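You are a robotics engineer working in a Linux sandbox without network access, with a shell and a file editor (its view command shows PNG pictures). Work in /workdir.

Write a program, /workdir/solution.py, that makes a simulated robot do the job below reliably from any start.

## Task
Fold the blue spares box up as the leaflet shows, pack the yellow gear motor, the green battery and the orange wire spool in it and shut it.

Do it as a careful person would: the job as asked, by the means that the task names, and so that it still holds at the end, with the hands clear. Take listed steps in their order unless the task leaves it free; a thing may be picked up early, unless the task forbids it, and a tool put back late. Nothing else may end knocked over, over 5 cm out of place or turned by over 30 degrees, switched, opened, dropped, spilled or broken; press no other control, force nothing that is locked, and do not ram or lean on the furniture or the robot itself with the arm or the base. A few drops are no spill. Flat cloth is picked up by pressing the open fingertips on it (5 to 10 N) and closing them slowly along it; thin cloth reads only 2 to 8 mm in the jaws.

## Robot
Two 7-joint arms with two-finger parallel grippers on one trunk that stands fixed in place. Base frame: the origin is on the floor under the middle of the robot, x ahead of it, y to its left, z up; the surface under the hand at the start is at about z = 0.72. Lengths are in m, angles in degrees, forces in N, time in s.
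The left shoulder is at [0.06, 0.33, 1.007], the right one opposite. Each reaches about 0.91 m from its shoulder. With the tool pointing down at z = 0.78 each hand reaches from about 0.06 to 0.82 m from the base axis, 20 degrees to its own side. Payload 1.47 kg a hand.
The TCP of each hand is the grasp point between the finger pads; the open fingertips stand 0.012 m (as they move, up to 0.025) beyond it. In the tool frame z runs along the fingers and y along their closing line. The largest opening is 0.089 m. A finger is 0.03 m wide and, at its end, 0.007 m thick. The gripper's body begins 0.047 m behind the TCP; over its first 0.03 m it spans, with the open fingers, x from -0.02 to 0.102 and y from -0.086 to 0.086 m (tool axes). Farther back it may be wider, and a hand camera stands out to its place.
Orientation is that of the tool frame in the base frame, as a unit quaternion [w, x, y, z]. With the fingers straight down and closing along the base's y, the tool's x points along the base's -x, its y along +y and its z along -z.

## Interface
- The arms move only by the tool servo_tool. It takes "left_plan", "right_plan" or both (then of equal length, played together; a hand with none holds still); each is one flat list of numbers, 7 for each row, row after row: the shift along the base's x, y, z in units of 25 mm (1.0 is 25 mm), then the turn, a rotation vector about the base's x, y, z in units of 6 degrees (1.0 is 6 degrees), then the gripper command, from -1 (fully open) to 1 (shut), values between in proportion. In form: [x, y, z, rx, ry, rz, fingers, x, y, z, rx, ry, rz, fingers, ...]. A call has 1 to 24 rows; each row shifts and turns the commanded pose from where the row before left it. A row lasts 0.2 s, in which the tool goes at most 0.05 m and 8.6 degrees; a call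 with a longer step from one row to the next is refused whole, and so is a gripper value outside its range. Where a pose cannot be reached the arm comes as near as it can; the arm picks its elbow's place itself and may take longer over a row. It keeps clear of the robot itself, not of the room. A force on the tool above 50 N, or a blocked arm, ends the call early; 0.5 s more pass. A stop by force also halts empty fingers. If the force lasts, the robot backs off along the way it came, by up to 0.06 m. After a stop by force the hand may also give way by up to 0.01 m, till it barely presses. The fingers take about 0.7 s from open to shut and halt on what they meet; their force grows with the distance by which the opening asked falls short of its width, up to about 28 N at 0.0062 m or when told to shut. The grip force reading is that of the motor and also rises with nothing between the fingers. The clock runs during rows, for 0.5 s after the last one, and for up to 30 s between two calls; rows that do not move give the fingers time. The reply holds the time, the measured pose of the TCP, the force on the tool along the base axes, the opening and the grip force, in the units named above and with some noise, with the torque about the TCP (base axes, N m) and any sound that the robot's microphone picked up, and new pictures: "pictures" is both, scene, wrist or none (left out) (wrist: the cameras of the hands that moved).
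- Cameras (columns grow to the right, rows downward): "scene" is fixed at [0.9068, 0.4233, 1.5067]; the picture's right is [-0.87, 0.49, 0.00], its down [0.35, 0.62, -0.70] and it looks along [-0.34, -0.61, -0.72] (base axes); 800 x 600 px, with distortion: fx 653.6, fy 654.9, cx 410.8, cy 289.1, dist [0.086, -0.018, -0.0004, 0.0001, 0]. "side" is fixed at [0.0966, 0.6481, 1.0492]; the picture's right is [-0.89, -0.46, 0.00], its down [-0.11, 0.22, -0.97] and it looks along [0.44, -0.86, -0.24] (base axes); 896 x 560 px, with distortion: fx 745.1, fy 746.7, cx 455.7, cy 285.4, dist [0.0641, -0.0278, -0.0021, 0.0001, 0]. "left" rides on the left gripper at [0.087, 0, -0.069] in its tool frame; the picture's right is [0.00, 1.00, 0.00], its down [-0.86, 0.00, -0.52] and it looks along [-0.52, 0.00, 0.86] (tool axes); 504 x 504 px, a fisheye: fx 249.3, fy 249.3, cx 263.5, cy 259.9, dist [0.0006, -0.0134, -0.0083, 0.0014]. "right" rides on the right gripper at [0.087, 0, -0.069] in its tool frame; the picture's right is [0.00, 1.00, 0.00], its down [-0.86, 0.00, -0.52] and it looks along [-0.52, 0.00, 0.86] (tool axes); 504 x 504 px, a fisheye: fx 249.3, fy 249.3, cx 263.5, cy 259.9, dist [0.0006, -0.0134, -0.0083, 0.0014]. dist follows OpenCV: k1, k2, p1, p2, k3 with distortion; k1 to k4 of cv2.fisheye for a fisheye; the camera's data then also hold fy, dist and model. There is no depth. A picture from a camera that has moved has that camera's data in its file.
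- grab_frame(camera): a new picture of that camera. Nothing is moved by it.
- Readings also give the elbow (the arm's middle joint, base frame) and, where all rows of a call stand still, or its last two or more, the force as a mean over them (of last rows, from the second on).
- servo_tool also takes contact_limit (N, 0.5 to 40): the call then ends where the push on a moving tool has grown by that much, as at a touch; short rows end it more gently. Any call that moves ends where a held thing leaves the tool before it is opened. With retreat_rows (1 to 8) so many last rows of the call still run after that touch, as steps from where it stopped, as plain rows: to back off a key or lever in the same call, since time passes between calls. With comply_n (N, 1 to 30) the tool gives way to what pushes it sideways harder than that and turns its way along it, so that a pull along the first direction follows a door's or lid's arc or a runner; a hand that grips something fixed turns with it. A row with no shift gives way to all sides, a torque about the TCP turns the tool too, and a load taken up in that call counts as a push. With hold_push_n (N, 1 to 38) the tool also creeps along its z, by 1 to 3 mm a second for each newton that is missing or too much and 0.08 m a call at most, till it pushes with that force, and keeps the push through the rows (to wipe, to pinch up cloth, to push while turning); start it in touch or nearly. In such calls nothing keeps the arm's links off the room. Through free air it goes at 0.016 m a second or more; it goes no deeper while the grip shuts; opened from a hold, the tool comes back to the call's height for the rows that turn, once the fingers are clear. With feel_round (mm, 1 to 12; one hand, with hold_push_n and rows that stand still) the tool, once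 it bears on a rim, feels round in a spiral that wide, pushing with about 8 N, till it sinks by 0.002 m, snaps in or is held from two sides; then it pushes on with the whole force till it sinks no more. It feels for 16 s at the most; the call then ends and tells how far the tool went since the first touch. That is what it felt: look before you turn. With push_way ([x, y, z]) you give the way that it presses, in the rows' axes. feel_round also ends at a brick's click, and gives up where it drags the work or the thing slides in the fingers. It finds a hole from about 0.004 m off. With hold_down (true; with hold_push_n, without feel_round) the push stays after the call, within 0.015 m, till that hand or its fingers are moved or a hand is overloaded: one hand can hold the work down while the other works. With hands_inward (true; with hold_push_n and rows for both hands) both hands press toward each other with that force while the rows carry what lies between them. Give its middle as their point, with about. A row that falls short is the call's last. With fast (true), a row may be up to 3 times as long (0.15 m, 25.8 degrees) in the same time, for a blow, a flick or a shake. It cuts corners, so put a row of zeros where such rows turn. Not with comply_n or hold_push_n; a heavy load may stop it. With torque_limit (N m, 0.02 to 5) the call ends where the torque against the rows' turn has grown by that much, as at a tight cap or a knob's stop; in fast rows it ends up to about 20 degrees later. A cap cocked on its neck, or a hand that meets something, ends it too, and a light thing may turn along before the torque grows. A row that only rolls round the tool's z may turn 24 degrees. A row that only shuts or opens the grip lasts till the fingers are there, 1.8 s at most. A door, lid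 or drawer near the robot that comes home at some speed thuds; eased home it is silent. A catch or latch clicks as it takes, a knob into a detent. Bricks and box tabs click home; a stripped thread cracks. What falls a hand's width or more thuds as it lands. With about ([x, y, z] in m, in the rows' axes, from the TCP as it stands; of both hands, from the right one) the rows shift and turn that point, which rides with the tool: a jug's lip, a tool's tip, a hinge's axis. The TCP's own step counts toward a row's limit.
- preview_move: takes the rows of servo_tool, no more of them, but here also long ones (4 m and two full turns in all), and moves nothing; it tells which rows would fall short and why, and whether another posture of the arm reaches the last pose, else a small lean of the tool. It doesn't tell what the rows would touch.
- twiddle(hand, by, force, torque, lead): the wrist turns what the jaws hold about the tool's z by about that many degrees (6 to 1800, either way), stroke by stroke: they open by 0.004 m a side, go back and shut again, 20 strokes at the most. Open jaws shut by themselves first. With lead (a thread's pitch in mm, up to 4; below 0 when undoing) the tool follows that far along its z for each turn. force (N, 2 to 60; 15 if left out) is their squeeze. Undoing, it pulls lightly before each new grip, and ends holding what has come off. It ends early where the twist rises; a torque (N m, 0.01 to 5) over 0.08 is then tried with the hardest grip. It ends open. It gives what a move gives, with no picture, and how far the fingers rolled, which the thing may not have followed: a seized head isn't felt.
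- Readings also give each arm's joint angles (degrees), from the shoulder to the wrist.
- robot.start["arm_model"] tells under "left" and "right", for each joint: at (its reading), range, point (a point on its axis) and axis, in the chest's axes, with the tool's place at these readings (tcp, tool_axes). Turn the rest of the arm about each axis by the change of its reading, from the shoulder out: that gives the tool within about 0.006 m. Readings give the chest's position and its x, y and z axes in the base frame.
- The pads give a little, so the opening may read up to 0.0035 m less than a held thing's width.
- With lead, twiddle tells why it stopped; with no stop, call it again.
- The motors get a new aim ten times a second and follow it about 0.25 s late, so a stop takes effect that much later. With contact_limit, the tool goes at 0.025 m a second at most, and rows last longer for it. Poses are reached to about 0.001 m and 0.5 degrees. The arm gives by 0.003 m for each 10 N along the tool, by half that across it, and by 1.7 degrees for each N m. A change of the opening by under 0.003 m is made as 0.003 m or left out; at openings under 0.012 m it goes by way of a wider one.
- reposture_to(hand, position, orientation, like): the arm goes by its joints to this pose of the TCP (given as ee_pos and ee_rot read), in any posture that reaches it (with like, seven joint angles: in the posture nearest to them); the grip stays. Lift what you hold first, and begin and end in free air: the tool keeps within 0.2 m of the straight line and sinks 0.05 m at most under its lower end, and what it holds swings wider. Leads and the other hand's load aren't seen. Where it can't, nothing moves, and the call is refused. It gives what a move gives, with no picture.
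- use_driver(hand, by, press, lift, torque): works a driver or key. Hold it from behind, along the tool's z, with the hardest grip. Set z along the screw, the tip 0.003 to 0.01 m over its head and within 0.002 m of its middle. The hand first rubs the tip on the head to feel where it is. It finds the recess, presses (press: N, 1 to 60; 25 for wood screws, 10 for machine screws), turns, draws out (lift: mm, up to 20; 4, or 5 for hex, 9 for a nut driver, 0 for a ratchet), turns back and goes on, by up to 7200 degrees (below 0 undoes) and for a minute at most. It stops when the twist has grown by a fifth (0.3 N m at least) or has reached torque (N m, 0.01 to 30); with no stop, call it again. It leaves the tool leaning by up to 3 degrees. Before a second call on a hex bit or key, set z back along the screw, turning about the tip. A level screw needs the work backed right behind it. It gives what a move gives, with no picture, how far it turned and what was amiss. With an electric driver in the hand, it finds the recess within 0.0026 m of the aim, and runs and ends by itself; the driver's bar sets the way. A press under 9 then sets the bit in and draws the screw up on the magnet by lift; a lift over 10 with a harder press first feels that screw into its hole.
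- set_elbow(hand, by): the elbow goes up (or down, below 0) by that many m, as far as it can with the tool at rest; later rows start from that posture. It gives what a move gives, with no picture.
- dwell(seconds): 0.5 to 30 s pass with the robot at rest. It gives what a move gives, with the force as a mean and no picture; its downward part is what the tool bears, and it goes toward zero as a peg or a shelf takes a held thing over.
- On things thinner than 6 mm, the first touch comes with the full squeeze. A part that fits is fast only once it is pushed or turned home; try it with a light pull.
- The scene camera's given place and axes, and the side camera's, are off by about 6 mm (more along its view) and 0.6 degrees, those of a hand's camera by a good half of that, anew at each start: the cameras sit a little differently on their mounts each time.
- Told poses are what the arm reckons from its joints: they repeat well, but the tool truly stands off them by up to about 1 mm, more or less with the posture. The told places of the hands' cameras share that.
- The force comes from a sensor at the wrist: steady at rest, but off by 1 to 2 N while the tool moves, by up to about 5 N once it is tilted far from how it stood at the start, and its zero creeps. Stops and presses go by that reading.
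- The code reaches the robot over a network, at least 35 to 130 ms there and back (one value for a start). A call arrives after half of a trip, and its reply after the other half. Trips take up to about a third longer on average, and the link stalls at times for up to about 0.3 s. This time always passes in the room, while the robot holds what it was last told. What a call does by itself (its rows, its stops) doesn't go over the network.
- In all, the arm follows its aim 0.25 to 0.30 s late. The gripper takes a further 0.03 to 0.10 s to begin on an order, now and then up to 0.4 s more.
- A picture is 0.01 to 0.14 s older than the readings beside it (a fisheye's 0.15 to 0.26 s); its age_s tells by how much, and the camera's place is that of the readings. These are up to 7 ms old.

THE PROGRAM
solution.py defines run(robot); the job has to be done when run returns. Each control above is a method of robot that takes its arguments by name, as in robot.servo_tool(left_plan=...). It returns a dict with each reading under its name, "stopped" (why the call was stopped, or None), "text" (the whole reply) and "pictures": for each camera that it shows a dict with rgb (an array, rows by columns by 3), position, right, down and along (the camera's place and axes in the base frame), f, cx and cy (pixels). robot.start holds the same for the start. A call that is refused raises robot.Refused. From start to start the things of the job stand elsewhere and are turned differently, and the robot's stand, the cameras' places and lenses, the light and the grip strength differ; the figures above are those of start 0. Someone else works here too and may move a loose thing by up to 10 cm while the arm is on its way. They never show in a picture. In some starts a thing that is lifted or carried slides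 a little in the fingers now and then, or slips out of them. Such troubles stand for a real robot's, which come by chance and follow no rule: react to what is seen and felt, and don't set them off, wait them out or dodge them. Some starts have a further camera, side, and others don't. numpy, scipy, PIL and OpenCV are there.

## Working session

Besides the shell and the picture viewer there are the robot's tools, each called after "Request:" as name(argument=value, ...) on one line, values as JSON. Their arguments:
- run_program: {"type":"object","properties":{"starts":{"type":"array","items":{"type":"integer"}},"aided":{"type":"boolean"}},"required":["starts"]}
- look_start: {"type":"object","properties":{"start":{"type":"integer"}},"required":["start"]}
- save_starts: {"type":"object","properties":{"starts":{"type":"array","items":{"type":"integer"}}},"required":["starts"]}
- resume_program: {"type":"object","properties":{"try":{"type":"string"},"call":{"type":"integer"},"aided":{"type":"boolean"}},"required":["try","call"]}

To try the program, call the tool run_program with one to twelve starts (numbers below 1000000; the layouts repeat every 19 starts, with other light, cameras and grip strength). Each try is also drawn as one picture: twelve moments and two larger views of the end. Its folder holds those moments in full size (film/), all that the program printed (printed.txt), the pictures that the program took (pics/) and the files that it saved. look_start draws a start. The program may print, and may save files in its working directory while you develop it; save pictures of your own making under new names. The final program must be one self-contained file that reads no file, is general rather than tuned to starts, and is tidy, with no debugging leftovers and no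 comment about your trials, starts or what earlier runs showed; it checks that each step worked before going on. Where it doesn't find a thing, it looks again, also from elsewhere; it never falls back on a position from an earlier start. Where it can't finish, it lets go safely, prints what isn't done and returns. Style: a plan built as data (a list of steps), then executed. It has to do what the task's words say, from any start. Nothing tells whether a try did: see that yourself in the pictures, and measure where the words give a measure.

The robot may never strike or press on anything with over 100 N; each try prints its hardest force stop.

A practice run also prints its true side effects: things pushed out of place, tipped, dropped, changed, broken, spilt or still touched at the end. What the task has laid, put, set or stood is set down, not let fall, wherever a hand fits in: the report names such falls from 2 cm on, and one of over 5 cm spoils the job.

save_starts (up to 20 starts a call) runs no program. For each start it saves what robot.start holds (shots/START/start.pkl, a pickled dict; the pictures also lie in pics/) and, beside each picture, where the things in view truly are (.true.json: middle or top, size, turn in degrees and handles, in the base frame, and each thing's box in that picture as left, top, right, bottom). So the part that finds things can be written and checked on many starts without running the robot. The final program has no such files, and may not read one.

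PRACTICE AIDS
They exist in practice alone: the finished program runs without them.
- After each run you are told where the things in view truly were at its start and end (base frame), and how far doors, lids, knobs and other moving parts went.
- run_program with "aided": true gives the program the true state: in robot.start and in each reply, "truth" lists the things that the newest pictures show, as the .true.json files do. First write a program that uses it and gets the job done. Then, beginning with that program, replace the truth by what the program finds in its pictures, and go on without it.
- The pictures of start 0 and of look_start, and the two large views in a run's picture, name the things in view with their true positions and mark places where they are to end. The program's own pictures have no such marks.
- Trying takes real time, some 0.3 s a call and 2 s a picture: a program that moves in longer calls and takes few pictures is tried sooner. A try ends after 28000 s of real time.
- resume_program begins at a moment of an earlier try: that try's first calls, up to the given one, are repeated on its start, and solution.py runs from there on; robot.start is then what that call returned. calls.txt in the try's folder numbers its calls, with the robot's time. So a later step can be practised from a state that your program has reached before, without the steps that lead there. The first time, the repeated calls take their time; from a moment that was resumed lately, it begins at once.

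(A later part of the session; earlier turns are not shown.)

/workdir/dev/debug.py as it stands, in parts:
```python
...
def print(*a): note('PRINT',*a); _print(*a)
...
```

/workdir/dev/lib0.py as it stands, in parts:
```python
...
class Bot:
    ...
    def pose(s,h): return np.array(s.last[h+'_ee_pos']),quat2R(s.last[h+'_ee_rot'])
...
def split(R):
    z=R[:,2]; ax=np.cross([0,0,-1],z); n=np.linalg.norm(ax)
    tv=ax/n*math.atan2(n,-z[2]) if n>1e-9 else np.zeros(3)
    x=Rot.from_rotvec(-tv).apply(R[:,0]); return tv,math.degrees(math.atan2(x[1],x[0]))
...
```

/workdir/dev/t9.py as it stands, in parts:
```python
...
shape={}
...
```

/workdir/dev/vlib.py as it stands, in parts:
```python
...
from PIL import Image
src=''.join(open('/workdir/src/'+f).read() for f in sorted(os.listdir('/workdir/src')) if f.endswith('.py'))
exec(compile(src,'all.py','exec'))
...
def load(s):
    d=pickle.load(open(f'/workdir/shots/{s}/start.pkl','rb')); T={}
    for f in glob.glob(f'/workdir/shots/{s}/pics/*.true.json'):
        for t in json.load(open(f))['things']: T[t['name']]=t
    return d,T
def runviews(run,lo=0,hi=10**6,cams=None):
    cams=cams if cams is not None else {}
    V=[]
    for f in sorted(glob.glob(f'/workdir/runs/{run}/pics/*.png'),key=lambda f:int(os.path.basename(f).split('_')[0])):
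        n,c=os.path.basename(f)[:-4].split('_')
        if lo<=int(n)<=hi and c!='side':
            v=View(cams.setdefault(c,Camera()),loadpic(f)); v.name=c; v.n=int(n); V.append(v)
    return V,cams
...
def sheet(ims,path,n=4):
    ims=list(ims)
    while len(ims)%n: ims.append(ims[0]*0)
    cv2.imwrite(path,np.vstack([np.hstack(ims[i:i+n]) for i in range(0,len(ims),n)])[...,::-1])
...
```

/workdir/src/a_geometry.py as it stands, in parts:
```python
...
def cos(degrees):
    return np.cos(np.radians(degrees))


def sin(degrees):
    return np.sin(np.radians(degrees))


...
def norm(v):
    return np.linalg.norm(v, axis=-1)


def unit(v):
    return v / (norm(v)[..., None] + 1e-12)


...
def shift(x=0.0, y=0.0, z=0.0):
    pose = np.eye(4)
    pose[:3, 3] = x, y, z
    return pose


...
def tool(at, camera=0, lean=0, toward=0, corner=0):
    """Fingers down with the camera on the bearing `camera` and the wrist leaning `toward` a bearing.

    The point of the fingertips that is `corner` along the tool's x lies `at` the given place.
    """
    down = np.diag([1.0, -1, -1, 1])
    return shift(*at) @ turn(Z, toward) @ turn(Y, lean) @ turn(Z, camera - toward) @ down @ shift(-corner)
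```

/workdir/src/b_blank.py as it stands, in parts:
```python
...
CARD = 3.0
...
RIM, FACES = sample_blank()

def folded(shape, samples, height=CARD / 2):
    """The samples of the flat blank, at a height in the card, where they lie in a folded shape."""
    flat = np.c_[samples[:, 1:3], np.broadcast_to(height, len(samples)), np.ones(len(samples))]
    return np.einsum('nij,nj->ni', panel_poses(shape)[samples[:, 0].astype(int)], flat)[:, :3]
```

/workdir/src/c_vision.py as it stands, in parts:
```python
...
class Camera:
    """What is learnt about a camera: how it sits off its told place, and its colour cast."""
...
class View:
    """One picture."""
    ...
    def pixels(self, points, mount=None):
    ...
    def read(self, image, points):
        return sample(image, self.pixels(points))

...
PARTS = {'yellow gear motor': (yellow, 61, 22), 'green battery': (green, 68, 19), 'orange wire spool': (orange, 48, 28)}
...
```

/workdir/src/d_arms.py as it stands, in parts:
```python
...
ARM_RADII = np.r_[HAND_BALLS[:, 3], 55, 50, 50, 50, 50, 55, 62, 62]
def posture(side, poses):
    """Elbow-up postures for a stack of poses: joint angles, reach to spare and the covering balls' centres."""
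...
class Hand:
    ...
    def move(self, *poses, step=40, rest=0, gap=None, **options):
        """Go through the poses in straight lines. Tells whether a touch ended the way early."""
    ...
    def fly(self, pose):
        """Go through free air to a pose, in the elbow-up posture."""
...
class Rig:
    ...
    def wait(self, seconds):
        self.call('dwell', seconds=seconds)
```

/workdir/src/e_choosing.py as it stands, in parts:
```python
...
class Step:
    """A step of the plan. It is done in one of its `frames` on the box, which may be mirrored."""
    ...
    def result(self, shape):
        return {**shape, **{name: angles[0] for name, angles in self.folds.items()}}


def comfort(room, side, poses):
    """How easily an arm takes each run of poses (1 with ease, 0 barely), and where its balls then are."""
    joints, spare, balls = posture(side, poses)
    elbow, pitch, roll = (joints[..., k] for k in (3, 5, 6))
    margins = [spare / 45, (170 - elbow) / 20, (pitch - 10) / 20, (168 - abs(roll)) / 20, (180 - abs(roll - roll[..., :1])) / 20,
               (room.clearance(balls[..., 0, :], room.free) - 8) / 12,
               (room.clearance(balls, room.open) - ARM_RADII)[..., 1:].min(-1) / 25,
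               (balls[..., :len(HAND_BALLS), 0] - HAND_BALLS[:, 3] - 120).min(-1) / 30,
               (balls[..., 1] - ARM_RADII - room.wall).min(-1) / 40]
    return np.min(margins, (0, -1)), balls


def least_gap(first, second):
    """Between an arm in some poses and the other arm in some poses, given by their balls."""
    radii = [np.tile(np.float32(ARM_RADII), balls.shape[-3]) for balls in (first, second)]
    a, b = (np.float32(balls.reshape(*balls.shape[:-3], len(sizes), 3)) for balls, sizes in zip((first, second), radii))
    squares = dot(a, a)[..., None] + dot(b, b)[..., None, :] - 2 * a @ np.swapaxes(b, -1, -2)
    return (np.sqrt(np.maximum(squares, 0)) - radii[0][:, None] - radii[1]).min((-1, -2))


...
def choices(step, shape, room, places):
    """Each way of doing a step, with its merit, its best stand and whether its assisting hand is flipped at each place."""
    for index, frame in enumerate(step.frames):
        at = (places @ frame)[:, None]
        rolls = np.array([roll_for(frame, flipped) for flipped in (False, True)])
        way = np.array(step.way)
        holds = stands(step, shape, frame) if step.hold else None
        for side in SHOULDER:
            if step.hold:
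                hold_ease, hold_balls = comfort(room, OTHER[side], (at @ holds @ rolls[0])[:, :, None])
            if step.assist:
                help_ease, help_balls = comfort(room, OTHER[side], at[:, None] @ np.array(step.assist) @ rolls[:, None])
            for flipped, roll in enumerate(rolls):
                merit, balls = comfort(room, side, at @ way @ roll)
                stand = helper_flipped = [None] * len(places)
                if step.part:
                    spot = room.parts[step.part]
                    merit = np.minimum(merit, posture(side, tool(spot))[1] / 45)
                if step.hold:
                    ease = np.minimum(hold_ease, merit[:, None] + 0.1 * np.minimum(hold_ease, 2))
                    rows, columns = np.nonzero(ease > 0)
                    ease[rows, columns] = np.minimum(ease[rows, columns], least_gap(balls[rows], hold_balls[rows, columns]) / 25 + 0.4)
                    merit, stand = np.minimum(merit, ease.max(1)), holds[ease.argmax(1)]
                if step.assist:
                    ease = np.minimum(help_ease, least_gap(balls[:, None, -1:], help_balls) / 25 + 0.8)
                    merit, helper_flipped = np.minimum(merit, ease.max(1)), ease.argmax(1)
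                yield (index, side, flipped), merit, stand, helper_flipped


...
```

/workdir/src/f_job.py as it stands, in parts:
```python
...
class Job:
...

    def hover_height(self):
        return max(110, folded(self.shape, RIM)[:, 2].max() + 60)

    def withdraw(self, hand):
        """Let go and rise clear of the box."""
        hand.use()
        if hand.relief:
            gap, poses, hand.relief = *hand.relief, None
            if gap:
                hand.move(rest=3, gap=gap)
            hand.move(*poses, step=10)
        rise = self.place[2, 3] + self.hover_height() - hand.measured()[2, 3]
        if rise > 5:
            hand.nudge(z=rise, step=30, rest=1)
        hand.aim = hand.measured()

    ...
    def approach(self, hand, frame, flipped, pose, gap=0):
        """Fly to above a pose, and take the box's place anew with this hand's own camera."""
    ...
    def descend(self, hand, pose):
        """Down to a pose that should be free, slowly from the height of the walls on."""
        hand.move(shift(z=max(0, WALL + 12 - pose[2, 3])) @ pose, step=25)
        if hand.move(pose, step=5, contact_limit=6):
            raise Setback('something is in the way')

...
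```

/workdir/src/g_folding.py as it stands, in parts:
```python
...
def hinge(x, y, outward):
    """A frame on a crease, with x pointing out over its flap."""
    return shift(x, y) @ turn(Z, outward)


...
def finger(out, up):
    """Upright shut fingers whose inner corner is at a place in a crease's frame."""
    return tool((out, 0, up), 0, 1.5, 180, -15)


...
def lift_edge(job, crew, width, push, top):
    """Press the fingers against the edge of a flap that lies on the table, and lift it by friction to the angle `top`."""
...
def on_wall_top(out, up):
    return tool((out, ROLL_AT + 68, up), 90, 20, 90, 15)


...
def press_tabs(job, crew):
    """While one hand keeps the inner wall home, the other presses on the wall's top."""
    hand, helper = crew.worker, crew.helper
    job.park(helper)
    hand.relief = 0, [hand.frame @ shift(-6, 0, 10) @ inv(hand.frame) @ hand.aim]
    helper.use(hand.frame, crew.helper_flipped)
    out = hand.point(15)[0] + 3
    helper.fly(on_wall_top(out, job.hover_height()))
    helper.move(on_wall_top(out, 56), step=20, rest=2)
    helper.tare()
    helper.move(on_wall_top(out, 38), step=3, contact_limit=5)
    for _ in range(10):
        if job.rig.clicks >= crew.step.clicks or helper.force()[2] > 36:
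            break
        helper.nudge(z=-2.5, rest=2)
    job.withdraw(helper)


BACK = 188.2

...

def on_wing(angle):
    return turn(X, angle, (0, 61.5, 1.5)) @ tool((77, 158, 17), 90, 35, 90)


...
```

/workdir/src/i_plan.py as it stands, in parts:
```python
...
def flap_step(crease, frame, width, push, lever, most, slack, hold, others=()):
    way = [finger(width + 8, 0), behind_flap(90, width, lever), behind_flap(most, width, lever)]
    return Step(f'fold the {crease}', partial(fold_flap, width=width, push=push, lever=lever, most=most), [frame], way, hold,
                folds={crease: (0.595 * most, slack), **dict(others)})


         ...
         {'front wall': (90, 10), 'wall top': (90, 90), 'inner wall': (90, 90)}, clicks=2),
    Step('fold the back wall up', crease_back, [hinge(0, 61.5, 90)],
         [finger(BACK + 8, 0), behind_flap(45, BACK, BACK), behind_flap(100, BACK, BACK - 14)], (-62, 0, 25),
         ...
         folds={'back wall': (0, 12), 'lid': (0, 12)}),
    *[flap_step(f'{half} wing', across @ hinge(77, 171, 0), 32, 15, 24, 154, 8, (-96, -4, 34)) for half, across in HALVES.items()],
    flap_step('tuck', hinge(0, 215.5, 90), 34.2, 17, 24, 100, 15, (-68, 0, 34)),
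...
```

```bash
cd /workdir; cat runs/051_start8/log.txt | cut -c1-230; awk '$1>=322 && $1<=400' runs/051_start8/trace.txt
```

```text
 280   452 STEP roll the front wall over and lock it
 283   457   over left [-2.4 -1.  -0.4] err[-1.5 -3.2  0.1  0.1] [139  12] [  8   5   4 131  27  63 129]
 290   468   crew right   merit [0.7] hold F [ 1.1 -1.  34.4]
 293   473   over right [ 2.3  2.3 -0.1] err[ 0.8 -0.9  0.1 -0. ] [129   3] [ 37  -1   6 138  -1  43 136]
 326   527    >> heard: click, click
 337   543   look [405.3 117.9 720.1  -1.1] err[ 0.1 -1.8  0.1 -0.1] [684  23] LS 95/91 RS 94/91? LFE 100/90 LBE 84/-21? RFE 86/90 RBE 88/89? FW 93/89 WT 90/84 IW 90/96
 337   543 STEP fold the back wall up
 337   543   slide ((0, 'right', 1), 24, array([445.3, 237.9, 720.1, 178.9]), array([0.9, 1. , 1. , 0.8, 1. , 1. ])) 3.5s
 341   554   over right [-3.2  2.7 -1. ] err[-3.1  0.9  0.1 -1.1] [152  13] [ 46  34   0  87   0  57 137]
 354   574   look [445.9 237.9 720.1 178.7] err[-0.5 -2.7  0.1  0.1] [651  19] LS 94/91 RS 95/91 LFE 101/90 LBE 84/-21? RFE 86/90 RBE 87/89? FW 94/89 WT 89/84 IW 90/96
 357   579   over left [ 1.4  4.8 -0.2] err[ 1.   1.9  0.1 -0.1] [184   1] [-15  -1  15 141  42  48  57]
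 364   590   crew right   merit [0.9] hold F [ 0.2 -1.5 23.9]
 367   595   over right [-1.7 -5.   0. ] err[-0.5 -3.1  0.1 -0.1] [125  18] [ 37  10   0 123  -1  47 130]
 399   648   look [445.9 236.  720.1 178.7] err[-0.4 -0.4  0.1  0.4] [610  17] LS 94/90 RS 95/90 LFE 101/90 LBE 84/-21? RFE 87/90 RBE 88/89? FW 91/89 WT 88/84 IW 90/95 BW 5/6? lid 16/14
 399   648 PRINT fold the back wall up: the back wall stands at 5 degrees
 399   648   slide None 3.6s
 402   656   over left [ 1.2  2.3 -0.2] err[0.9 1.9 0.1 0.2] [155   2] [-12  -2  13 141  41  49  59]
 409   667   crew right   merit [0.9] hold F [ 0.2 -1.2 23.5]
 412   672   over right [-2.  -4.8 -0. ] err[-1.1 -2.9  0.1  0.2] [114  24] [ 38   9   0 123  -1  48 130]
 434   702   look [445.7 236.6 720.1 179. ] err[-0.5 -0.5  0.1  0.3] [610  21] BW 6/8? lid 22/19 LS 94/90 RS 95/90 LFE 103/90 LBE 84/-21? RFE 87/90 RBE 89/89? FW 91/89 WT 87/84 IW 90/95
 434   702 PRINT fold the back wall up: the fingers slipped off the edge of the flap
 434   702   slide None 3.4s
 437   709   over left [-0.5 -1.1 -0.2] err[-1.  -1.7  0.1  0.1] [198   0] [  9 -16   1 157  52  21 -80]
 444   720   crew right flip  merit [0.9] hold F [-0.7 -0.4 23.8]
 447   722   over right [-0.8 -0.1  0.1] err[-1.3 -2.   0.1  0.3] [116   3] [ 35   8   2 120  -1  51 -49]
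 468   750   look [445.6 236.6 720.1 179.2] err[-0.3 -0.4  0.1 -0.1] [615  20] BW 6/7? lid 22/19 LS 94/90 RS 95/90 LFE 104/90 LBE 84/-21? RFE 85/90 RBE 90/89? FW 91/89 WT 87/84 IW 90/95
 468   750 PRINT fold the back wall up: the fingers slipped off the edge of the flap
 468   750   slide None 3.8s
 471   759   over right [-0.4 -2.6 -0.1] err[-0.8 -3.   0.1 -0.1] [200   2] [ 69  74 -24  19  -4  96 106]
 478   771   crew left   merit [0.9] hold F [ 0.   1.9 24.5]
 481   775   over left [-0.5  1.4 -0.1] err[-0.7 -0.8  0.1 -0.2] [120  20] [ 41  15   1 112   0  50 -48]
 502   804    >> right hand out of reach, approached as far as the arm can: row 5 (row 5: the arm is stretched; short by 0.025 m and 0.0 degrees)
 504   808    >> right hand out of reach, approached as far as the arm can: row 2 (row 2: the arm is stretched; short by 0.009 m and 0.0 degrees)
 509   813   look [445.7 237.7 720.1 179.1] err[-0.5 -0.4  0.1  0.1] [617  24] BW 6/7? lid 22/19 LS 94/90 RS 95/90 LFE 105/90 LBE 84/-21? RFE 87/90 RBE 91/89? FW 91/89 WT 86/84 IW 90/95
 509   813 PRINT fold the back wall up: the fingers slipped off the edge of the flap
 509   813 PRINT Stopped the fingers slipped off the edge of the flap
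 509   813 END real 616
322 521.7 r 4 c-[-46.    0.    7.2] c+[-16.    0.2   7.1] F[-17.5  -0.6   6.6] g0.0 
323 523.1 r 4 c-[-43.7   0.4   7.1] c+[-13.7   0.6   6.8] F[-18.5  -0.4   7. ] g0.0 
324 524.5 r 4 c-[-40.    0.2   6.7] c+[-10.    0.4   6.6] F[-17.2  -1.1   8.9] g0.0 
325 525.9 r 4 c-[-37.7   0.4   5.4] c+[-7.7  0.6  5.3] F[-19.3  -0.6   7.8] g0.0 
326 527.4 r 5 c-[-38.4   0.7   2.3] c+[-8.4  0.9  2.2] F[-13.9  -3.2  17.5] g0.0 
327 528.8 r 4 c-[366.4  98.8 722.6] c+[365.2  68.9 723.2] F[-1.1 -5.4 10.4] g0.0 
328 530.5 r 5 c-[364.7  97.9 824.4] c+[363.5  68.  825.2] F[-0.1  0.1  0. ] g0.0 
329 531.5 l 2 c-[400.9 142.1 725. ] c+[380.3 163.9 725. ] F[ 0.4 -1.1  2.9] g0.0 
330 533.1 l 5 c-[400.7 142.7 829. ] c+[380.2 164.5 829.1] F[ 0.2 -0.  -0.2] g0.0 
332 538.2 r 2 c-[364.9  98.2 829.6] c+[363.7  68.3 830.4] F[-0.1 -0.2  0. ] g0.0 
340 553.6 r 2 c-[ -0.  -14.3 110.1] c+[ -0.1  15.7 110.1] F[-0.1 -0.  -0.2] g33.9 
342 554.9 r 3 c-[  0.2 -15.3  56.3] c+[ 0.3 14.7 56.3] F[ 0.1  0.1 -0. ] g33.9 
343 557.1 r 8 c-[ -0.1 -15.7  18. ] c+[-0.  14.3 18. ] F[0.3 0.1 0.1] g33.9 
344 559.1 r 5 c-[ -0.1 -15.8  17.7] c+[-0.1 14.2 17.7] F[ 0.2 -0.   0. ] g2.9 
345 564.5 r 24 c-[-111.1  102.    19.7] c+[-122.3   74.1   19.9] F[-0.2 -0.  -0.3] g2.9 
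346 566.1 r 5 c-[-124.   132.1   17.7] c+[-123.7  102.1   17.7] F[ 0.2  0.1 -0.1] g2.9 
347 567.6 r 3 c-[363.8 224.1 737.8] c+[364.6 254.1 737.8] F[ 0.1 -0.1  0.1] g33.9 
348 569.2 r 5 c-[363.7 224.2 829.7] c+[364.5 254.2 829.7] F[ 0.1 -0.   0.1] g33.9 
356 579.2 l 2 c-[-36.5   0.5 117.7] c+[-62.5   0.5 102.7] F[1.3 0.2 0.4] g0.0 
358 580.6 l 3 c-[-35.7  -1.   62.9] c+[-61.7  -0.9  47.9] F[-0.  -0.3 -0. ] g0.0 
359 582.7 l 8 c-[-35.6  -0.4  24.4] c+[-61.6  -0.3   9.4] F[ 0.  0. -0.] g0.0 
360 584.4 l 7 c-[-36.   -0.4  17.9] c+[-62.   -0.3   2.9] F[-0.2 -0.2  0.3] g0.0 STOP
361 585.8 l 4 c-[-36.1  -0.3  17.5] c+[-62.   -0.2   2.5] F[-0.3 -2.4  7.2] g0.0 
362 587.2 l 4 c-[-36.   -0.4  17.3] c+[-62.   -0.2   2.3] F[-0.5 -4.1 17.4] g0.0 
363 588.6 l 4 c-[-36.   -0.6  17.2] c+[-62.   -0.2   2.2] F[ 1.3 -1.2 21.8] g0.0 
364 590.0 l 4 c-[-36.1  -0.7  17.2] c+[-62.   -0.3   2.2] F[ 0.2 -1.5 23.9] g0.0 
366 594.7 r 2 c-[196.6  -0.9 109.6] c+[226.5  -0.9 110.4] F[ 0.  -0.2  0.2] g0.0 
368 596.2 r 3 c-[196.1   0.1  55.5] c+[226.1   0.1  56.3] F[0.1 0.2 0.3] g0.0 
369 598.8 r 10 c-[196.6  -0.3   6. ] c+[226.6  -0.3   6.8] F[-0.2  0.1  0. ] g0.0 
370 599.8 r 2 c-[196.6  -0.3   6.2] c+[226.6  -0.3   7. ] F[-0.2  0.   0.1] g0.0 
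371 601.3 r 6 c-[196.1   0.3   0. ] c+[226.1   0.3   0.8] F[ 0.1  0.1 -0.1] g0.0 STOP
372 602.7 r 4 c-[191.4  -0.    0.3] c+[221.3  -0.    0.9] F[ 0.   0.  -0.1] g0.0 
373 604.1 r 4 c-[189.9   0.5   0.1] c+[219.9   0.5   0.7] F[ 3.2 -0.7  2.6] g0.0 
374 605.5 r 4 c-[189.8   0.5   0.1] c+[219.8   0.3   1.1] F[ 7.7 -0.4  2.7] g0.0 
375 606.8 r 4 c-[189.7   0.6   0.6] c+[219.6   0.3   1.6] F[ 7.8  0.2 -0.3] g0.0 
376 608.2 r 4 c-[189.6   0.5   3.3] c+[219.5   0.2   4.3] F[ 7.7  0.6 -0.1] g0.0 
377 609.6 r 4 c-[188.7   0.3  16.9] c+[218.6   0.1  17.9] F[5.6 0.2 0.2] g0.0 
378 611.0 r 4 c-[186.9   0.2  30.6] c+[216.8   0.   31.4] F[3.8 0.6 0.1] g0.0 
379 612.4 r 4 c-[184.3   0.2  43.1] c+[214.3   0.1  43.9] F[3.2 0.1 0.1] g0.0 
380 613.8 r 4 c-[180.6  -0.1  56. ] c+[210.6  -0.2  56.8] F[3.1 0.6 0.2] g0.0 
381 615.1 r 4 c-[176.4  -0.   67.6] c+[206.4  -0.2  68.4] F[2.8 0.4 0.1] g0.0 
382 616.5 r 4 c-[171.5  -0.1  78.8] c+[201.5  -0.2  79.6] F[2.8 0.4 0.1] g0.0 
383 617.9 r 4 c-[165.3  -0.   90.2] c+[195.3  -0.1  91. ] F[ 2.6 -0.3  0.3] g0.0 
384 619.3 r 4 c-[158.6   0.2 100.8] c+[188.6   0.1 101.6] F[ 2.2 -0.2  0.2] g0.0 
385 620.6 r 4 c-[150.6   0.1 111.2] c+[180.6   0.  112. ] F[2.6 0.7 1. ] g0.0 
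386 622.0 r 4 c-[142.4  -0.3 120.6] c+[172.4  -0.4 121.4] F[1.5 0.4 0.1] g0.0 
387 623.4 r 4 c-[133.   -0.  129.5] c+[163.   -0.1 130.3] F[ 1.9 -0.1  0.5] g0.0 
388 624.8 r 4 c-[123.9   0.1 137.3] c+[153.9   0.  138.1] F[ 1.8 -0.2  0.5] g0.0 
389 628.8 r 17 c-[-28.2   0.1 172.6] c+[  1.7  -0.  173.4] F[-0.   0.  -0.3] g0.0 
391 638.5 r 13 c-[188.3  -0.1 129.5] c+[218.3  -0.1 130.3] F[-0.1  0.1 -0.1] g0.0 
392 639.5 l 2 c-[442.5 207.6 739.6] c+[443.4 233.5 724.6] F[-0.1  0.1 -0. ] g0.0 
393 641.2 l 5 c-[443.  207.6 837.8] c+[443.8 233.5 822.8] F[ 0.  -0.3 -0.1] g0.0 
```

View /workdir/runs/051_start8/film.png

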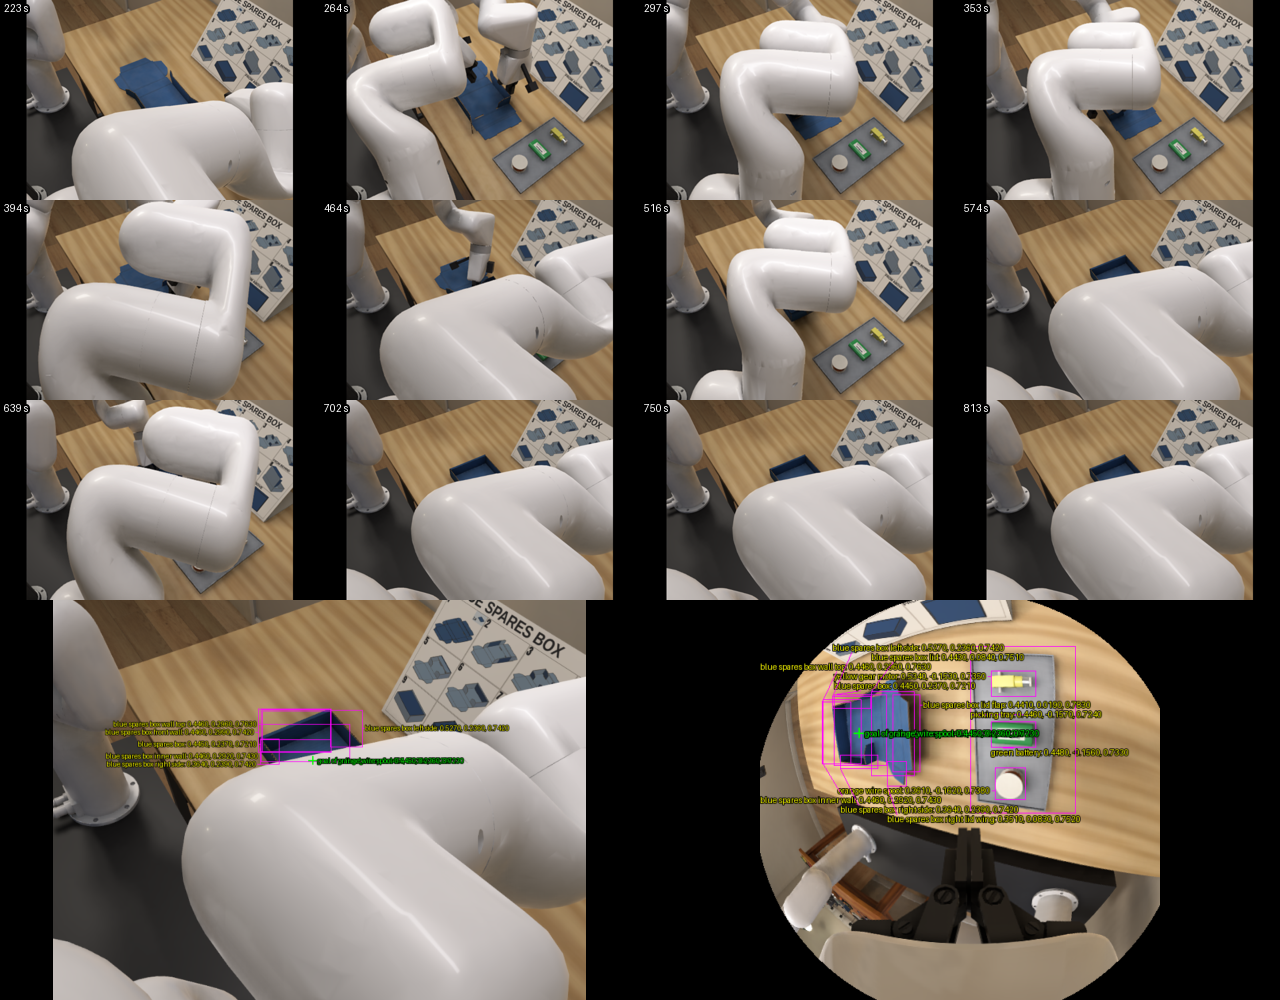

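```bash
cd /workdir; grep -n -i "stop\|force" runs/051_start8/calls.txt | head; sed -n '1,3p' runs/051_start8/calls.txt; sed -n '222,256p' runs/051_start8/calls.txt | cut -c1-200; sed -n '/left back ear/,/square the right/p' runs/050_start8/log.txt | cut -c1-220; awk '$1>=224 && $1<=252' runs/050_start8/trace.txt
```

```text
1 1.4 s servo_tool
2 4.2 s reposture_to
3 5.6 s servo_tool
222 365.5 s grab_frame
223 365.6 s grab_frame
224 365.7 s grab_frame
225 368.8 s reposture_to
226 370.6 s servo_tool
227 370.6 s grab_frame
228 371.9 s servo_tool
229 374.1 s servo_tool
230 375.8 s servo_tool
231 377.2 s servo_tool
232 378.6 s servo_tool
233 379.9 s servo_tool
234 381.3 s servo_tool
235 382.9 s reposture_to
236 383.9 s servo_tool
237 383.9 s grab_frame
238 384.8 s servo_tool
239 385.7 s servo_tool
240 387.4 s servo_tool
241 393.9 s dwell
242 395.1 s servo_tool
243 396.4 s servo_tool
244 397.4 s servo_tool
245 400.3 s servo_tool
246 403.3 s reposture_to
247 404.5 s servo_tool
248 406.6 s reposture_to
249 407.7 s dwell
250 407.7 s grab_frame
251 407.8 s grab_frame
252 407.9 s grab_frame
253 410.9 s reposture_to
254 413.1 s servo_tool
255 413.1 s grab_frame
256 414.4 s servo_tool
 224   366 STEP fold the left back ear in
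 227   371   over left [-1.5 -1.1 -0.2] err[-0.5 -2.8  0.1 -0.1] [216   5] [ 27  22   0 106  12  78  20]
 234   381   crew right  mirror merit [1.] hold F [ 0.9 -0.1 29.3]
 237   385   over right [1.9 1.7 0.2] err[ 1.3 -0.9  0.1  0. ] [178  11] [ 67  26   0 101  -3  51 -19]
 243   405    >> right hand out of reach, approached as far as the arm can: row 3 (row 3: the arm would meet the other arm; short by 0.019 m and 0.0 degrees)
 252   414   look [403.6 118.1 720.1  -1.8] err[ 0.9 -1.7  0.1 -0.2] [610   0] LS 85/82 RS 86/82? LFE 96/86 LBE 88/88? RFE 89/86 RBE 89/90?
 252   414 STEP square the right side
226 370.6 l 2 c-[-74.  -88.2 117.2] c+[-100.   -88.2  102.2] F[ 0.1  1.9 -0.2] g0.0 
228 371.9 l 3 c-[-73.4 -88.6  64.1] c+[-99.4 -88.8  49.2] F[-0.2 -0.2  0.2] g0.0 
229 374.1 l 8 c-[-73.6 -88.9  25.4] c+[-99.6 -89.1  10.5] F[0.  0.  0.1] g0.0 
230 375.8 l 7 c-[-73.3 -88.7  17.9] c+[-99.3 -88.8   3. ] F[0.1 0.  0.6] g0.0 STOP
231 377.2 l 4 c-[-73.3 -88.8  17.6] c+[-99.3 -88.9   2.6] F[ 3.9  2.4 11.7] g0.0 
232 378.6 l 4 c-[-73.2 -88.5  16.9] c+[-99.3 -88.7   2.1] F[ 4.   2.2 22.1] g0.0 
233 379.9 l 4 c-[-73.2 -88.5  16.7] c+[-99.4 -88.8   2.1] F[ 3.6  1.7 29.3] g0.0 
234 381.3 l 4 c-[-73.1 -88.4  16.5] c+[-99.3 -88.7   2. ] F[ 0.9 -0.1 29.3] g0.0 
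236 384.8 r 2 c-[ 30.3   2.  110.2] c+[ 30.4  32.  110.3] F[0.7 0.1 0.1] g0.0 
238 386.1 r 3 c-[34.8 -3.  56.8] c+[34.8 27.  56.9] F[0.5 0.4 0.4] g0.0 
239 388.8 r 10 c-[34.3 -2.6  9.6] c+[34.3 27.4  9.7] F[-0.  -0.   0.2] g0.0 
240 394.2 r 24 c-[-28.7 -35.1   9.3] c+[-28.7  -5.1   9.4] F[-0.4  0.3  0.1] g0.0 
242 403.4 r 10 c-[-26.5   8.3   9.1] c+[-26.5  38.3   9.2] F[-0.   0.2  0.1] g0.0 
243 404.8 r 5 c-[350.9 186.8 785.9] c+[351.8 216.8 786. ] F[ 0.  -0.1  0.1] g0.0 
244 405.8 l 2 c-[392.7  87.3 738.2] c+[418.7  86.3 723.3] F[-0.7  0.3  2.2] g0.0 
245 407.4 l 5 c-[392.8  87.  836.5] c+[418.8  86.  821.6] F[-0.2 -0.2 -0.1] g0.0 
247 410.6 r 3 c-[351.3 186.  830.7] c+[352.2 216.  830.8] F[ 0.1 -0.   0.2] g0.0 
```

```bash
cd /workdir
python3 - <<'E'
exec(open('/workdir/dev/vlib.py').read())
L=tool((418.7,86.3,723.3),-2,30,-2,15)
for z in (729,760,786,810,830):
    R=tool((351.3,201.8,z),88,3,178)
    bl=posture('left',L[None])[2]; br=posture('right',R[None])[2]
    d=norm(bl[0][:,None]-br[0][None])-ARM_RADII[:,None]-ARM_RADII
    print(z,least_gap(bl,br),np.unravel_index(d.argmin(),d.shape),posture('right',R)[0])
E
```

```text
729 35.40587 (np.int64(16), np.int64(13)) [ 62.12  41.08   0.    95.4   -4.01  42.28 -22.93]
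760 16.298111 (np.int64(16), np.int64(13)) [ 62.16  37.76   0.    95.29  -3.77  45.71 -23.22]
786 4.139328 (np.int64(17), np.int64(13)) [ 62.2   35.23   0.    94.76  -3.59  48.76 -23.45]
810 -13.866386 (np.int64(17), np.int64(13)) [ 62.23  33.11   0.    93.93  -3.44  51.71 -23.66]
830 -26.218224 (np.int64(17), np.int64(13)) [ 62.25  31.51   0.    92.97  -3.33  54.26 -23.83]
```

```bash
cd /workdir; cat > dev/ed.py <<'E'
def sub(path,a,b):
    path='/workdir/src/'+path if '/' not in path else path
    s=open(path).read(); assert s.count(a)==1,(path,a,s.count(a)); open(path,'w').write(s.replace(a,b))
def cut(path,a,b,new):
    path='/workdir/src/'+path if '/' not in path else path
    s=open(path).read(); assert s.count(a)==1,(path,a,s.count(a)); i=s.index(a); j=s.index(b,i+1) if b else len(s); open(path,'w').write(s[:i]+new+s[j:])
E
python3 - <<'E'
exec(open('/workdir/dev/ed.py').read())
cut('g_folding.py','BACK = 188.2','def on_wing','''BACK = hinge(0, 61.5, 90)


def under_lid(angle, radius, lean=42):
    """Leaning fingers behind the back wall and the lid, at an angle and a distance from the back wall's crease."""
    return tool((radius * cos(angle) + 1.5 * sin(angle), 0, 1.5 + radius * sin(angle)), 0, lean, 0, -15)


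RAISE = [under_lid(*spot) for spot in ((45, 170, 10), (44, 150, 30), (47, 125), (58, 120), (70, 100), (78, 70), (84, 45), (92, 36))]


def fold_back(job, crew):
    """Lift the lid's far edge, get the fingers under it, and push the back wall upright."""
    hand = crew.worker
    job.approach(hand, crew.frame, crew.flipped, crew.step.way[0])
    height = 1.5 + 41 * sin(job.shape.get('back wall', 0)) + 84 * sin(job.shape.get('back wall', 0) + job.shape.get('lid', 0))
    if height < 22:
        lift_edge(job, crew, 188, 3, 45)
        hand.move(*RAISE[:2], step=10)
    else:
        job.descend(hand, under_lid(2, 205))
        hand.move(under_lid(4, 160), step=15)
    hand.move(*RAISE[2:], step=10, rest=5)
    hand.move(*RAISE[:1:-1], under_lid(25, 190), step=15)


def on_lid(angle, radius):
    """Upright fingers on the inside of the lid."""
    return tool((radius * cos(angle), 0, CARD + radius * sin(angle)), 180, corner=15)


def lay_back(job, crew):
    """Lay the lid on the table again, so that its flaps can be folded there."""
    hand = crew.worker
    angle = job.shape['back wall'] + job.shape['lid'] + 12
    job.approach(hand, crew.frame, crew.flipped, on_lid(angle, 140))
    hand.move(*[on_lid(a, 140) for a in np.linspace(angle, min(angle, 35), 6)], on_lid(8, 85), step=15)
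    hand.move(on_lid(-3, 80), step=3, contact_limit=7)
    job.rig.wait(8)


''')
cut('i_plan.py',"    Step('fold the back wall up'","    *[flap_step(f'{half} wing'","""    Step('fold the back wall up', fold_back, [BACK], [finger(196, 0), RAISE[2], RAISE[-1]], (-62, 0, 25),
         folds={'back wall': (48, 20), 'lid': (12, 30)}),
    Step('lay the lid back', lay_back, [BACK], [on_lid(75, 140), on_lid(0, 80)], (-80, 0, 25),
         folds={'back wall': (0, 12), 'lid': (0, 12)}),
""")
sub('b_blank.py','''def folded(shape, samples''','''def folded(shape, samples''')
open('/workdir/src/b_blank.py','a').write('''

def hover_height(shape):
    return max(110, folded(shape, RIM)[:, 2].max() + 45)
''')
cut('f_job.py','    def hover_height(self)','    def withdraw','')
import re
for f in ('f_job.py','g_folding.py'):
    p='/workdir/src/'+f; s=open(p).read(); s=s.replace('self.hover_height()','hover_height(self.shape)').replace('job.hover_height()','hover_height(job.shape)'); open(p,'w').write(s)
sub('e_choosing.py','radii = [np.tile(np.float32(ARM_RADII), balls.shape[-3])','radii = [np.tile(np.float32(ARM_RADII + 10 * (ARM_RADII > 45)), balls.shape[-3])')
sub('e_choosing.py','''        way = np.array(step.way)
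''','''        way = np.array([above(step.way[0], shape), above(step.way[-1], step.result(shape)), *step.way])
''')
sub('e_choosing.py','''def comfort(room''','''def above(pose, shape):
    return shift(z=max(0, hover_height(shape) - pose[2, 3])) @ pose


def comfort(room''')
sub('f_job.py','hand.fly(shift(z=hover_height(self.shape) - pose[2, 3]) @ pose)','hand.fly(above(pose, self.shape))')
sub('g_folding.py','helper.fly(on_wall_top(out, hover_height(job.shape)))','helper.fly(above(on_wall_top(out, 56), job.shape))')
E
sed -i 's/ARM_RADII + 10 \* (ARM_RADII > 45)/ARM_RADII + 10 * (ARM_RADII > 49)/' src/e_choosing.py; cat dev/t8.py; grep -n "ARM_RADII =" src/*.py
```

```text
exec(open('/workdir/dev/vlib.py').read())
import sys
def rooms():
    for s in (2,5,8,18):
        V,cams=runviews(f'045_start{s}',1,28); p=truepose(s)
        q,_=fit(V,p,{},cameras=list(cams.values()),reaches=(12,8,5,3,2,2)); yield s,Room(V,q),q
for s,R,q in rooms():
    t=time.time(); first=[merits([st],{},R,q[None])[0,0] for st in SIDE_STEPS]; k=int(np.argmax(first))
    shape=SIDE_STEPS[k].result({}); steps=[SIDE_STEPS[1-k]]+LATER_STEPS
    print(s,xyyaw(q),'first',np.round(first,2),'here',merits(steps,shape,R,q[None])[:,0],round(time.time()-t,1)); t=time.time()
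    plan=plan_slide(steps,shape,R,q,[SIDE_STEPS[k].frames[0]@SIDE_GRIP])
    if plan: print('   ',plan[:3],len(plan[3]),xyyaw(plan[3][-1]),merits(steps,shape,R,plan[3][-1][None])[:,0],round(time.time()-t,1))
    else: print('none',time.time()-t)
src/d_arms.py:16:ARM_RADII = np.r_[HAND_BALLS[:, 3], 55, 50, 50, 50, 50, 55, 62, 62]
```

```bash
cd /workdir; python3 dev/t8.py; python3 - <<'E'
exec(open('/workdir/dev/vlib.py').read())
ims=[]
for run,s in (('048_start8',8),('048_start5',5)):
    V,cams=runviews(run,1,60); T=load(s)[1]
    for n in PARTS:
        c=np.array(T[n]['centre'])*1000
        best=sorted(V,key=lambda v:norm(v.told[:3,3]-c))[:2]
        for v in best:
            p=v.pixels(c[None])[0]; im=v.lens['rgb']
            ims.append(cv2.warpAffine(im,np.float32([[3,0,125-3*p[0]],[0,3,125-3*p[1]]]),(250,250),flags=cv2.INTER_CUBIC))
            print(n,v.name,v.n,v.told[:3,3]-c)
sheet(ims,'/tmp/parts.png',6)
E
```

```text
2 [482.39 106.62 720.    53.64] first [ 0.99 -0.12] here [-0.13  1.    0.56  0.41  0.83  1.    1.    0.13 -1.    0.39  0.42 -1.   -1.    0.16] 0.4
    (0, 'left', 1) 8 [562.39 146.62 720.   113.64] [0.74 0.93 0.88 0.57 0.78 1.   1.   0.23 0.61 1.   0.44 0.18 0.79 0.63] 4.2
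5 [ 507.79  159.93  720.   -107.11] first [0.49 1.  ] here [ 0.49  1.    0.7   0.78  1.    1.    1.    0.23 -1.    1.    0.04  0.08 -0.57 -1.  ] 0.4
    (0, 'left', 0) 12 [507.79 159.93 720.   -17.11] [0.88 1.   0.82 1.   0.36 1.   1.   0.44 1.   1.   0.43 0.24 0.78 1.  ] 2.8
8 [361.47  38.37 720.   -92.25] first [-1.    0.46] here [-1.    0.33  0.16 -0.2   0.65  0.96  1.   -1.   -0.08  1.   -1.    0.7  -0.24  0.52] 0.4
    (0, 'right', 0) 12 [401.47 158.37 720.    -2.25] [ 0.86  0.96  0.91  0.99 -0.05  1.    1.    0.85  0.46  0.46  0.67 -0.05  0.46  1.  ] 5.3
18 [393.42 273.92 720.   -44.29] first [ 0.84 -0.27] here [-0.27  1.   -0.05  0.78  0.31  0.99  0.08 -0.01  1.    0.83 -1.   -0.13  0.19  0.48] 0.4
    (0, 'right', 0) 13 [ 353.42  353.92  720.   -134.29] [ 0.38 -0.05  0.5   1.    0.55  1.    0.65 -0.    0.37  0.59  0.05  0.49  0.    0.48] 2.9
yellow gear motor right 52 [-128.6   76.8  175.7]
yellow gear motor right 39 [-117.9   48.9  293.5]
green battery right 52 [-42.6  79.8 177.7]
green battery right 39 [-31.9  51.9 295.5]
orange wire spool right 52 [ 44.4  85.8 172.7]
orange wire spool right 39 [ 55.1  57.9 290.5]
yellow gear motor right 52 [ 84.3 215.1 177.2]
yellow gear motor right 40 [ 43.1  88.7 293.1]
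green battery right 52 [  0.3 234.1 179.2]
green battery right 40 [-40.9 107.7 295.1]
orange wire spool right 52 [-84.7 252.1 174.2]
orange wire spool right 40 [-125.9  125.7  290.1]
```

View /tmp/parts.png

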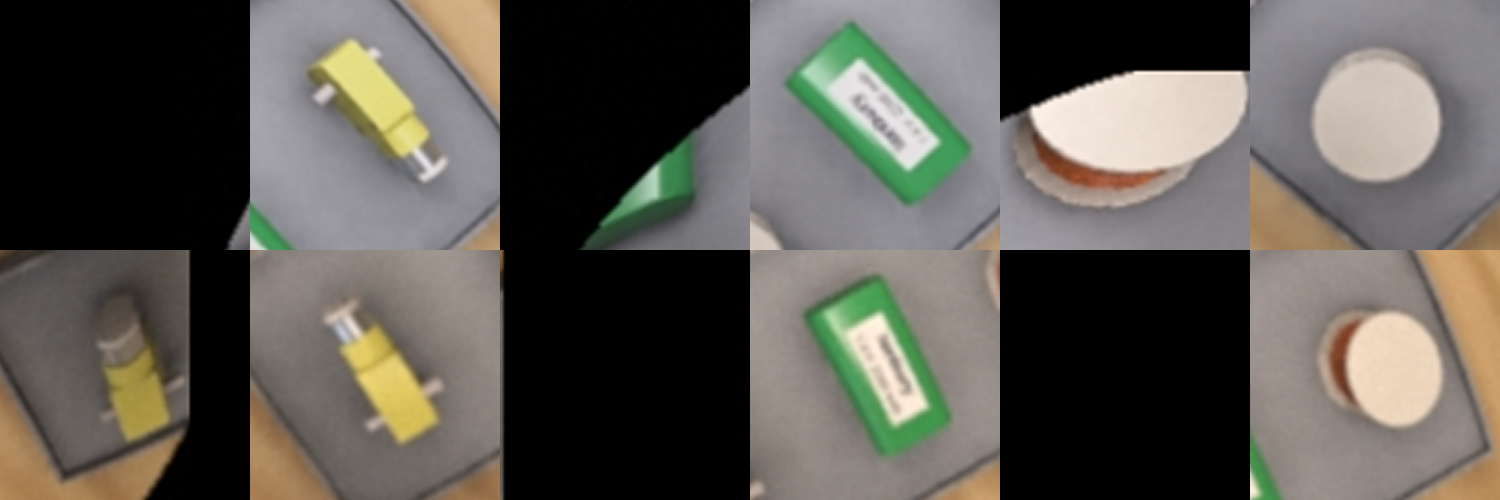

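```bash
cd /workdir; grep -n "def tipz" -A3 dev/lib0.py; python3 - <<'E'
exec(open('/workdir/dev/vlib.py').read())
for s in range(0,59,2):
    d,T=load(s); v=View(Camera(),d['pictures']['right'])
    if 'orange wire spool' not in T or 'green battery' not in T: continue
    c=np.array(T['orange wire spool']['centre'])*1000; b=np.array(T['green battery']['centre'])*1000
    p=v.pixels(c[None])[0]
    if norm(p-252)>200 or p[1]>400: continue
    ring=np.array([[10*cos(a),10*sin(a),0] for a in range(0,360,30)])
    top=np.median(v.read(v.rgb,(c+14*Z+ring)[None])[0],0)
    u=unit((b-c)*(1,1,0)); n=np.cross(Z,u)
    tray=np.median(v.read(v.rgb,np.array([[c*(1,1,0)+724*Z+k*n+j*u for k in (-48,48) for j in (-20,0,20,40)]]))[0],0)
    m=np.array(T['yellow gear motor']['centre'])*1000 if 'yellow gear motor' in T else c
    print(s,np.int32(top),np.int32(tray),round(top[2]/tray[2],2),'yel',np.int32(v.read(v.rgb,(m+11*Z)[None,None])[0,0]),np.round(v.camera.gain,2))
E
python3 - <<'E'
import json,glob,numpy as np
for s in range(19):
    T={}
    for f in glob.glob(f'/workdir/shots/{s}/pics/*.true.json'):
        for t in json.load(open(f))['things']: T[t['name']]=t
    print(s,[(n.split()[-1][:5],T[n]['centre'][:2],T[n]['yaw']) for n in ('yellow gear motor','green battery','orange wire spool') if n in T],T['blue spares box']['centre'][:2],T['blue spares box']['yaw'], [n for n in T if 'box' not in n][3:])
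E
```

```text
12:def tipz(gap):
13-    s=np.clip((gap/2+0.026-0.035)/0.055,-1,1); return 0.055*math.sqrt(1-s*s)-0.030
14-def gcmd(gap): return float(np.clip(1-2*gap/0.0888,-1,1))
15-class Bot:
0 [251 249 222] [172 169 162] 1.37 yel [251 250 145] [0.96 0.96 0.93]
2 [180 170 151] [136 136 133] 1.14 yel [252 242 116] [1.13 1.12 1.12]
4 [261 248 214] [179 177 166] 1.29 yel [262 245 111] [1.17 1.19 1.13]
6 [236 233 210] [157 160 155] 1.36 yel [232 229 118] [0.92 0.95 0.93]
8 [228 227 217] [161 162 163] 1.34 yel [220 215 117] [1.01 1.03 0.99]
10 [247 242 215] [165 165 158] 1.36 yel [242 232 112] [0.95 0.96 0.93]
14 [252 246 214] [165 168 158] 1.36 yel [266 263 130] [1.07 1.07 1.05]
16 [230 222 192] [149 148 139] 1.38 yel [245 234 126] [1.06 1.08 1.03]
18 [182 175 159] [124 126 126] 1.26 yel [251 244 166] [0.96 0.96 0.96]
20 [234 227 214] [155 156 155] 1.38 yel [229 222 120] [0.95 0.94 0.93]
22 [246 239 217] [163 167 163] 1.33 yel [252 247 140] [1.14 1.15 1.14]
24 [217 220 207] [161 157 149] 1.38 yel [217 218 121] [0.84 0.85 0.84]
28 [230 220 190] [141 141 134] 1.42 yel [267 255 121] [1.1  1.14 1.1 ]
30 [236 231 214] [162 164 162] 1.32 yel [217 218 153] [1.27 1.27 1.28]
32 [171 164 147] [143 144 142] 1.03 yel [191 187 129] [1.09 1.1  1.1 ]
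34 [269 260 232] [184 177 167] 1.39 yel [272 266 147] [1.18 1.2  1.16]
38 [266 254 229] [170 167 162] 1.41 yel [259 243 118] [1.09 1.09 1.1 ]
40 [205 199 182] [153 155 153] 1.19 yel [216 214 148] [0.83 0.84 0.77]
42 [261 255 241] [175 175 177] 1.36 yel [263 254 130] [1.03 1.02 1.05]
44 [232 231 216] [156 159 158] 1.36 yel [231 228 134] [0.89 0.89 0.89]
46 [250 243 225] [163 165 165] 1.37 yel [225 217 125] [1.11 1.1  1.03]
48 [243 243 227] [178 176 165] 1.38 yel [243 230 109] [0.94 0.94 0.9 ]
50 [255 249 231] [179 181 183] 1.26 yel [240 231 122] [1.04 1.03 0.97]
52 [197 201 193] [154 156 149] 1.3 yel [196 200 103] [0.76 0.77 0.74]
54 [198 189 164] [128 129 122] 1.35 yel [254 249 153] [1.04 1.06 1.05]
56 [229 224 209] [158 161 162] 1.28 yel [243 237 140] [1.01 0.99 0.96]
58 [268 264 236] [185 189 182] 1.3 yel [247 240 114] [1.23 1.25 1.22]
0 [('motor', [0.482, -0.351], 15.0), ('batte', [0.566, -0.33], -75.0), ('spool', [0.65, -0.308], -75.0)] [0.554, 0.058] 180.0 ['picking tray']
1 [('motor', [0.504, -0.145], -154.0), ('batte', [0.426, -0.182], 116.0), ('spool', [0.348, -0.22], 116.0)] [0.404, 0.122] 5.0 ['picking tray']
2 [('motor', [0.619, -0.111], -169.0), ('batte', [0.534, -0.125], 101.0), ('spool', [0.448, -0.142], 101.0)] [0.482, 0.108] 54.0 []
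3 [('motor', [0.548, -0.174], -103.0), ('batte', [0.526, -0.257], 167.0), ('spool', [0.506, -0.342], 167.0)] [0.444, 0.013] -54.0 ['picking tray']
4 [('motor', [0.61, -0.225], -180.0), ('batte', [0.524, -0.224], 90.0), ('spool', [0.437, -0.224], 90.0)] [0.489, 0.028] 43.0 ['picking tray']
5 [('motor', [0.516, -0.081], -12.0), ('batte', [0.6, -0.1], -102.0), ('spool', [0.685, -0.118], -102.0)] [0.508, 0.16] -107.0 ['picking tray']
6 [('motor', [0.677, -0.087], -113.0), ('batte', [0.642, -0.166], 157.0), ('spool', [0.609, -0.246], 157.0)] [0.527, 0.143] -60.0 []
7 [('motor', [0.567, -0.24], 160.0), ('batte', [0.487, -0.209], 70.0), ('spool', [0.405, -0.18], 70.0)] [0.462, 0.052] 26.0 ['picking tray']
8 [('motor', [0.534, -0.153], -176.0), ('batte', [0.448, -0.156], 94.0), ('spool', [0.361, -0.162], 94.0)] [0.363, 0.038] -92.0 []
9 [('motor', [0.473, -0.215], -52.0), ('batte', [0.525, -0.283], -142.0), ('spool', [0.578, -0.352], -142.0)] [0.434, 0.119] 156.0 []
10 [('motor', [0.546, -0.257], 84.0), ('batte', [0.556, -0.171], -6.0), ('spool', [0.565, -0.085], -6.0)] [0.562, 0.166] 47.0 ['picking tray']
11 [('motor', [0.617, -0.308], 180.0), ('batte', [0.531, -0.306], 90.0), ('spool', [0.444, -0.305], 90.0)] [0.48, -0.029] -16.0 []
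12 [('motor', [0.431, -0.141], -179.0), ('batte', [0.345, -0.142], 91.0), ('spool', [0.258, -0.144], 91.0)] [0.339, 0.117] -24.0 []
13 [('motor', [0.489, -0.038], -111.0), ('batte', [0.457, -0.118], 159.0), ('spool', [0.426, -0.199], 159.0)] [0.499, 0.235] -60.0 ['picking tray']
14 [('motor', [0.545, -0.076], -58.0), ('batte', [0.589, -0.15], -148.0), ('spool', [0.634, -0.224], -148.0)] [0.511, 0.142] -44.0 ['picking tray']
15 [('motor', [0.497, -0.051], -41.0), ('batte', [0.561, -0.109], -131.0), ('spool', [0.626, -0.166], -131.0)] [0.517, 0.193] 99.0 ['picking tray']
16 [('motor', [0.381, -0.097], -18.0), ('batte', [0.462, -0.125], -108.0), ('spool', [0.545, -0.152], -108.0)] [0.495, 0.175] 36.0 ['picking tray']
17 [('motor', [0.353, -0.284], 70.0), ('batte', [0.385, -0.204], -20.0), ('spool', [0.415, -0.123], -20.0)] [0.452, 0.123] 111.0 []
18 [('motor', [0.267, 0.053], -22.0), ('batte', [0.346, 0.019], -112.0), ('spool', [0.427, -0.014], -112.0)] [0.394, 0.276] -44.0 ['picking tray']
```

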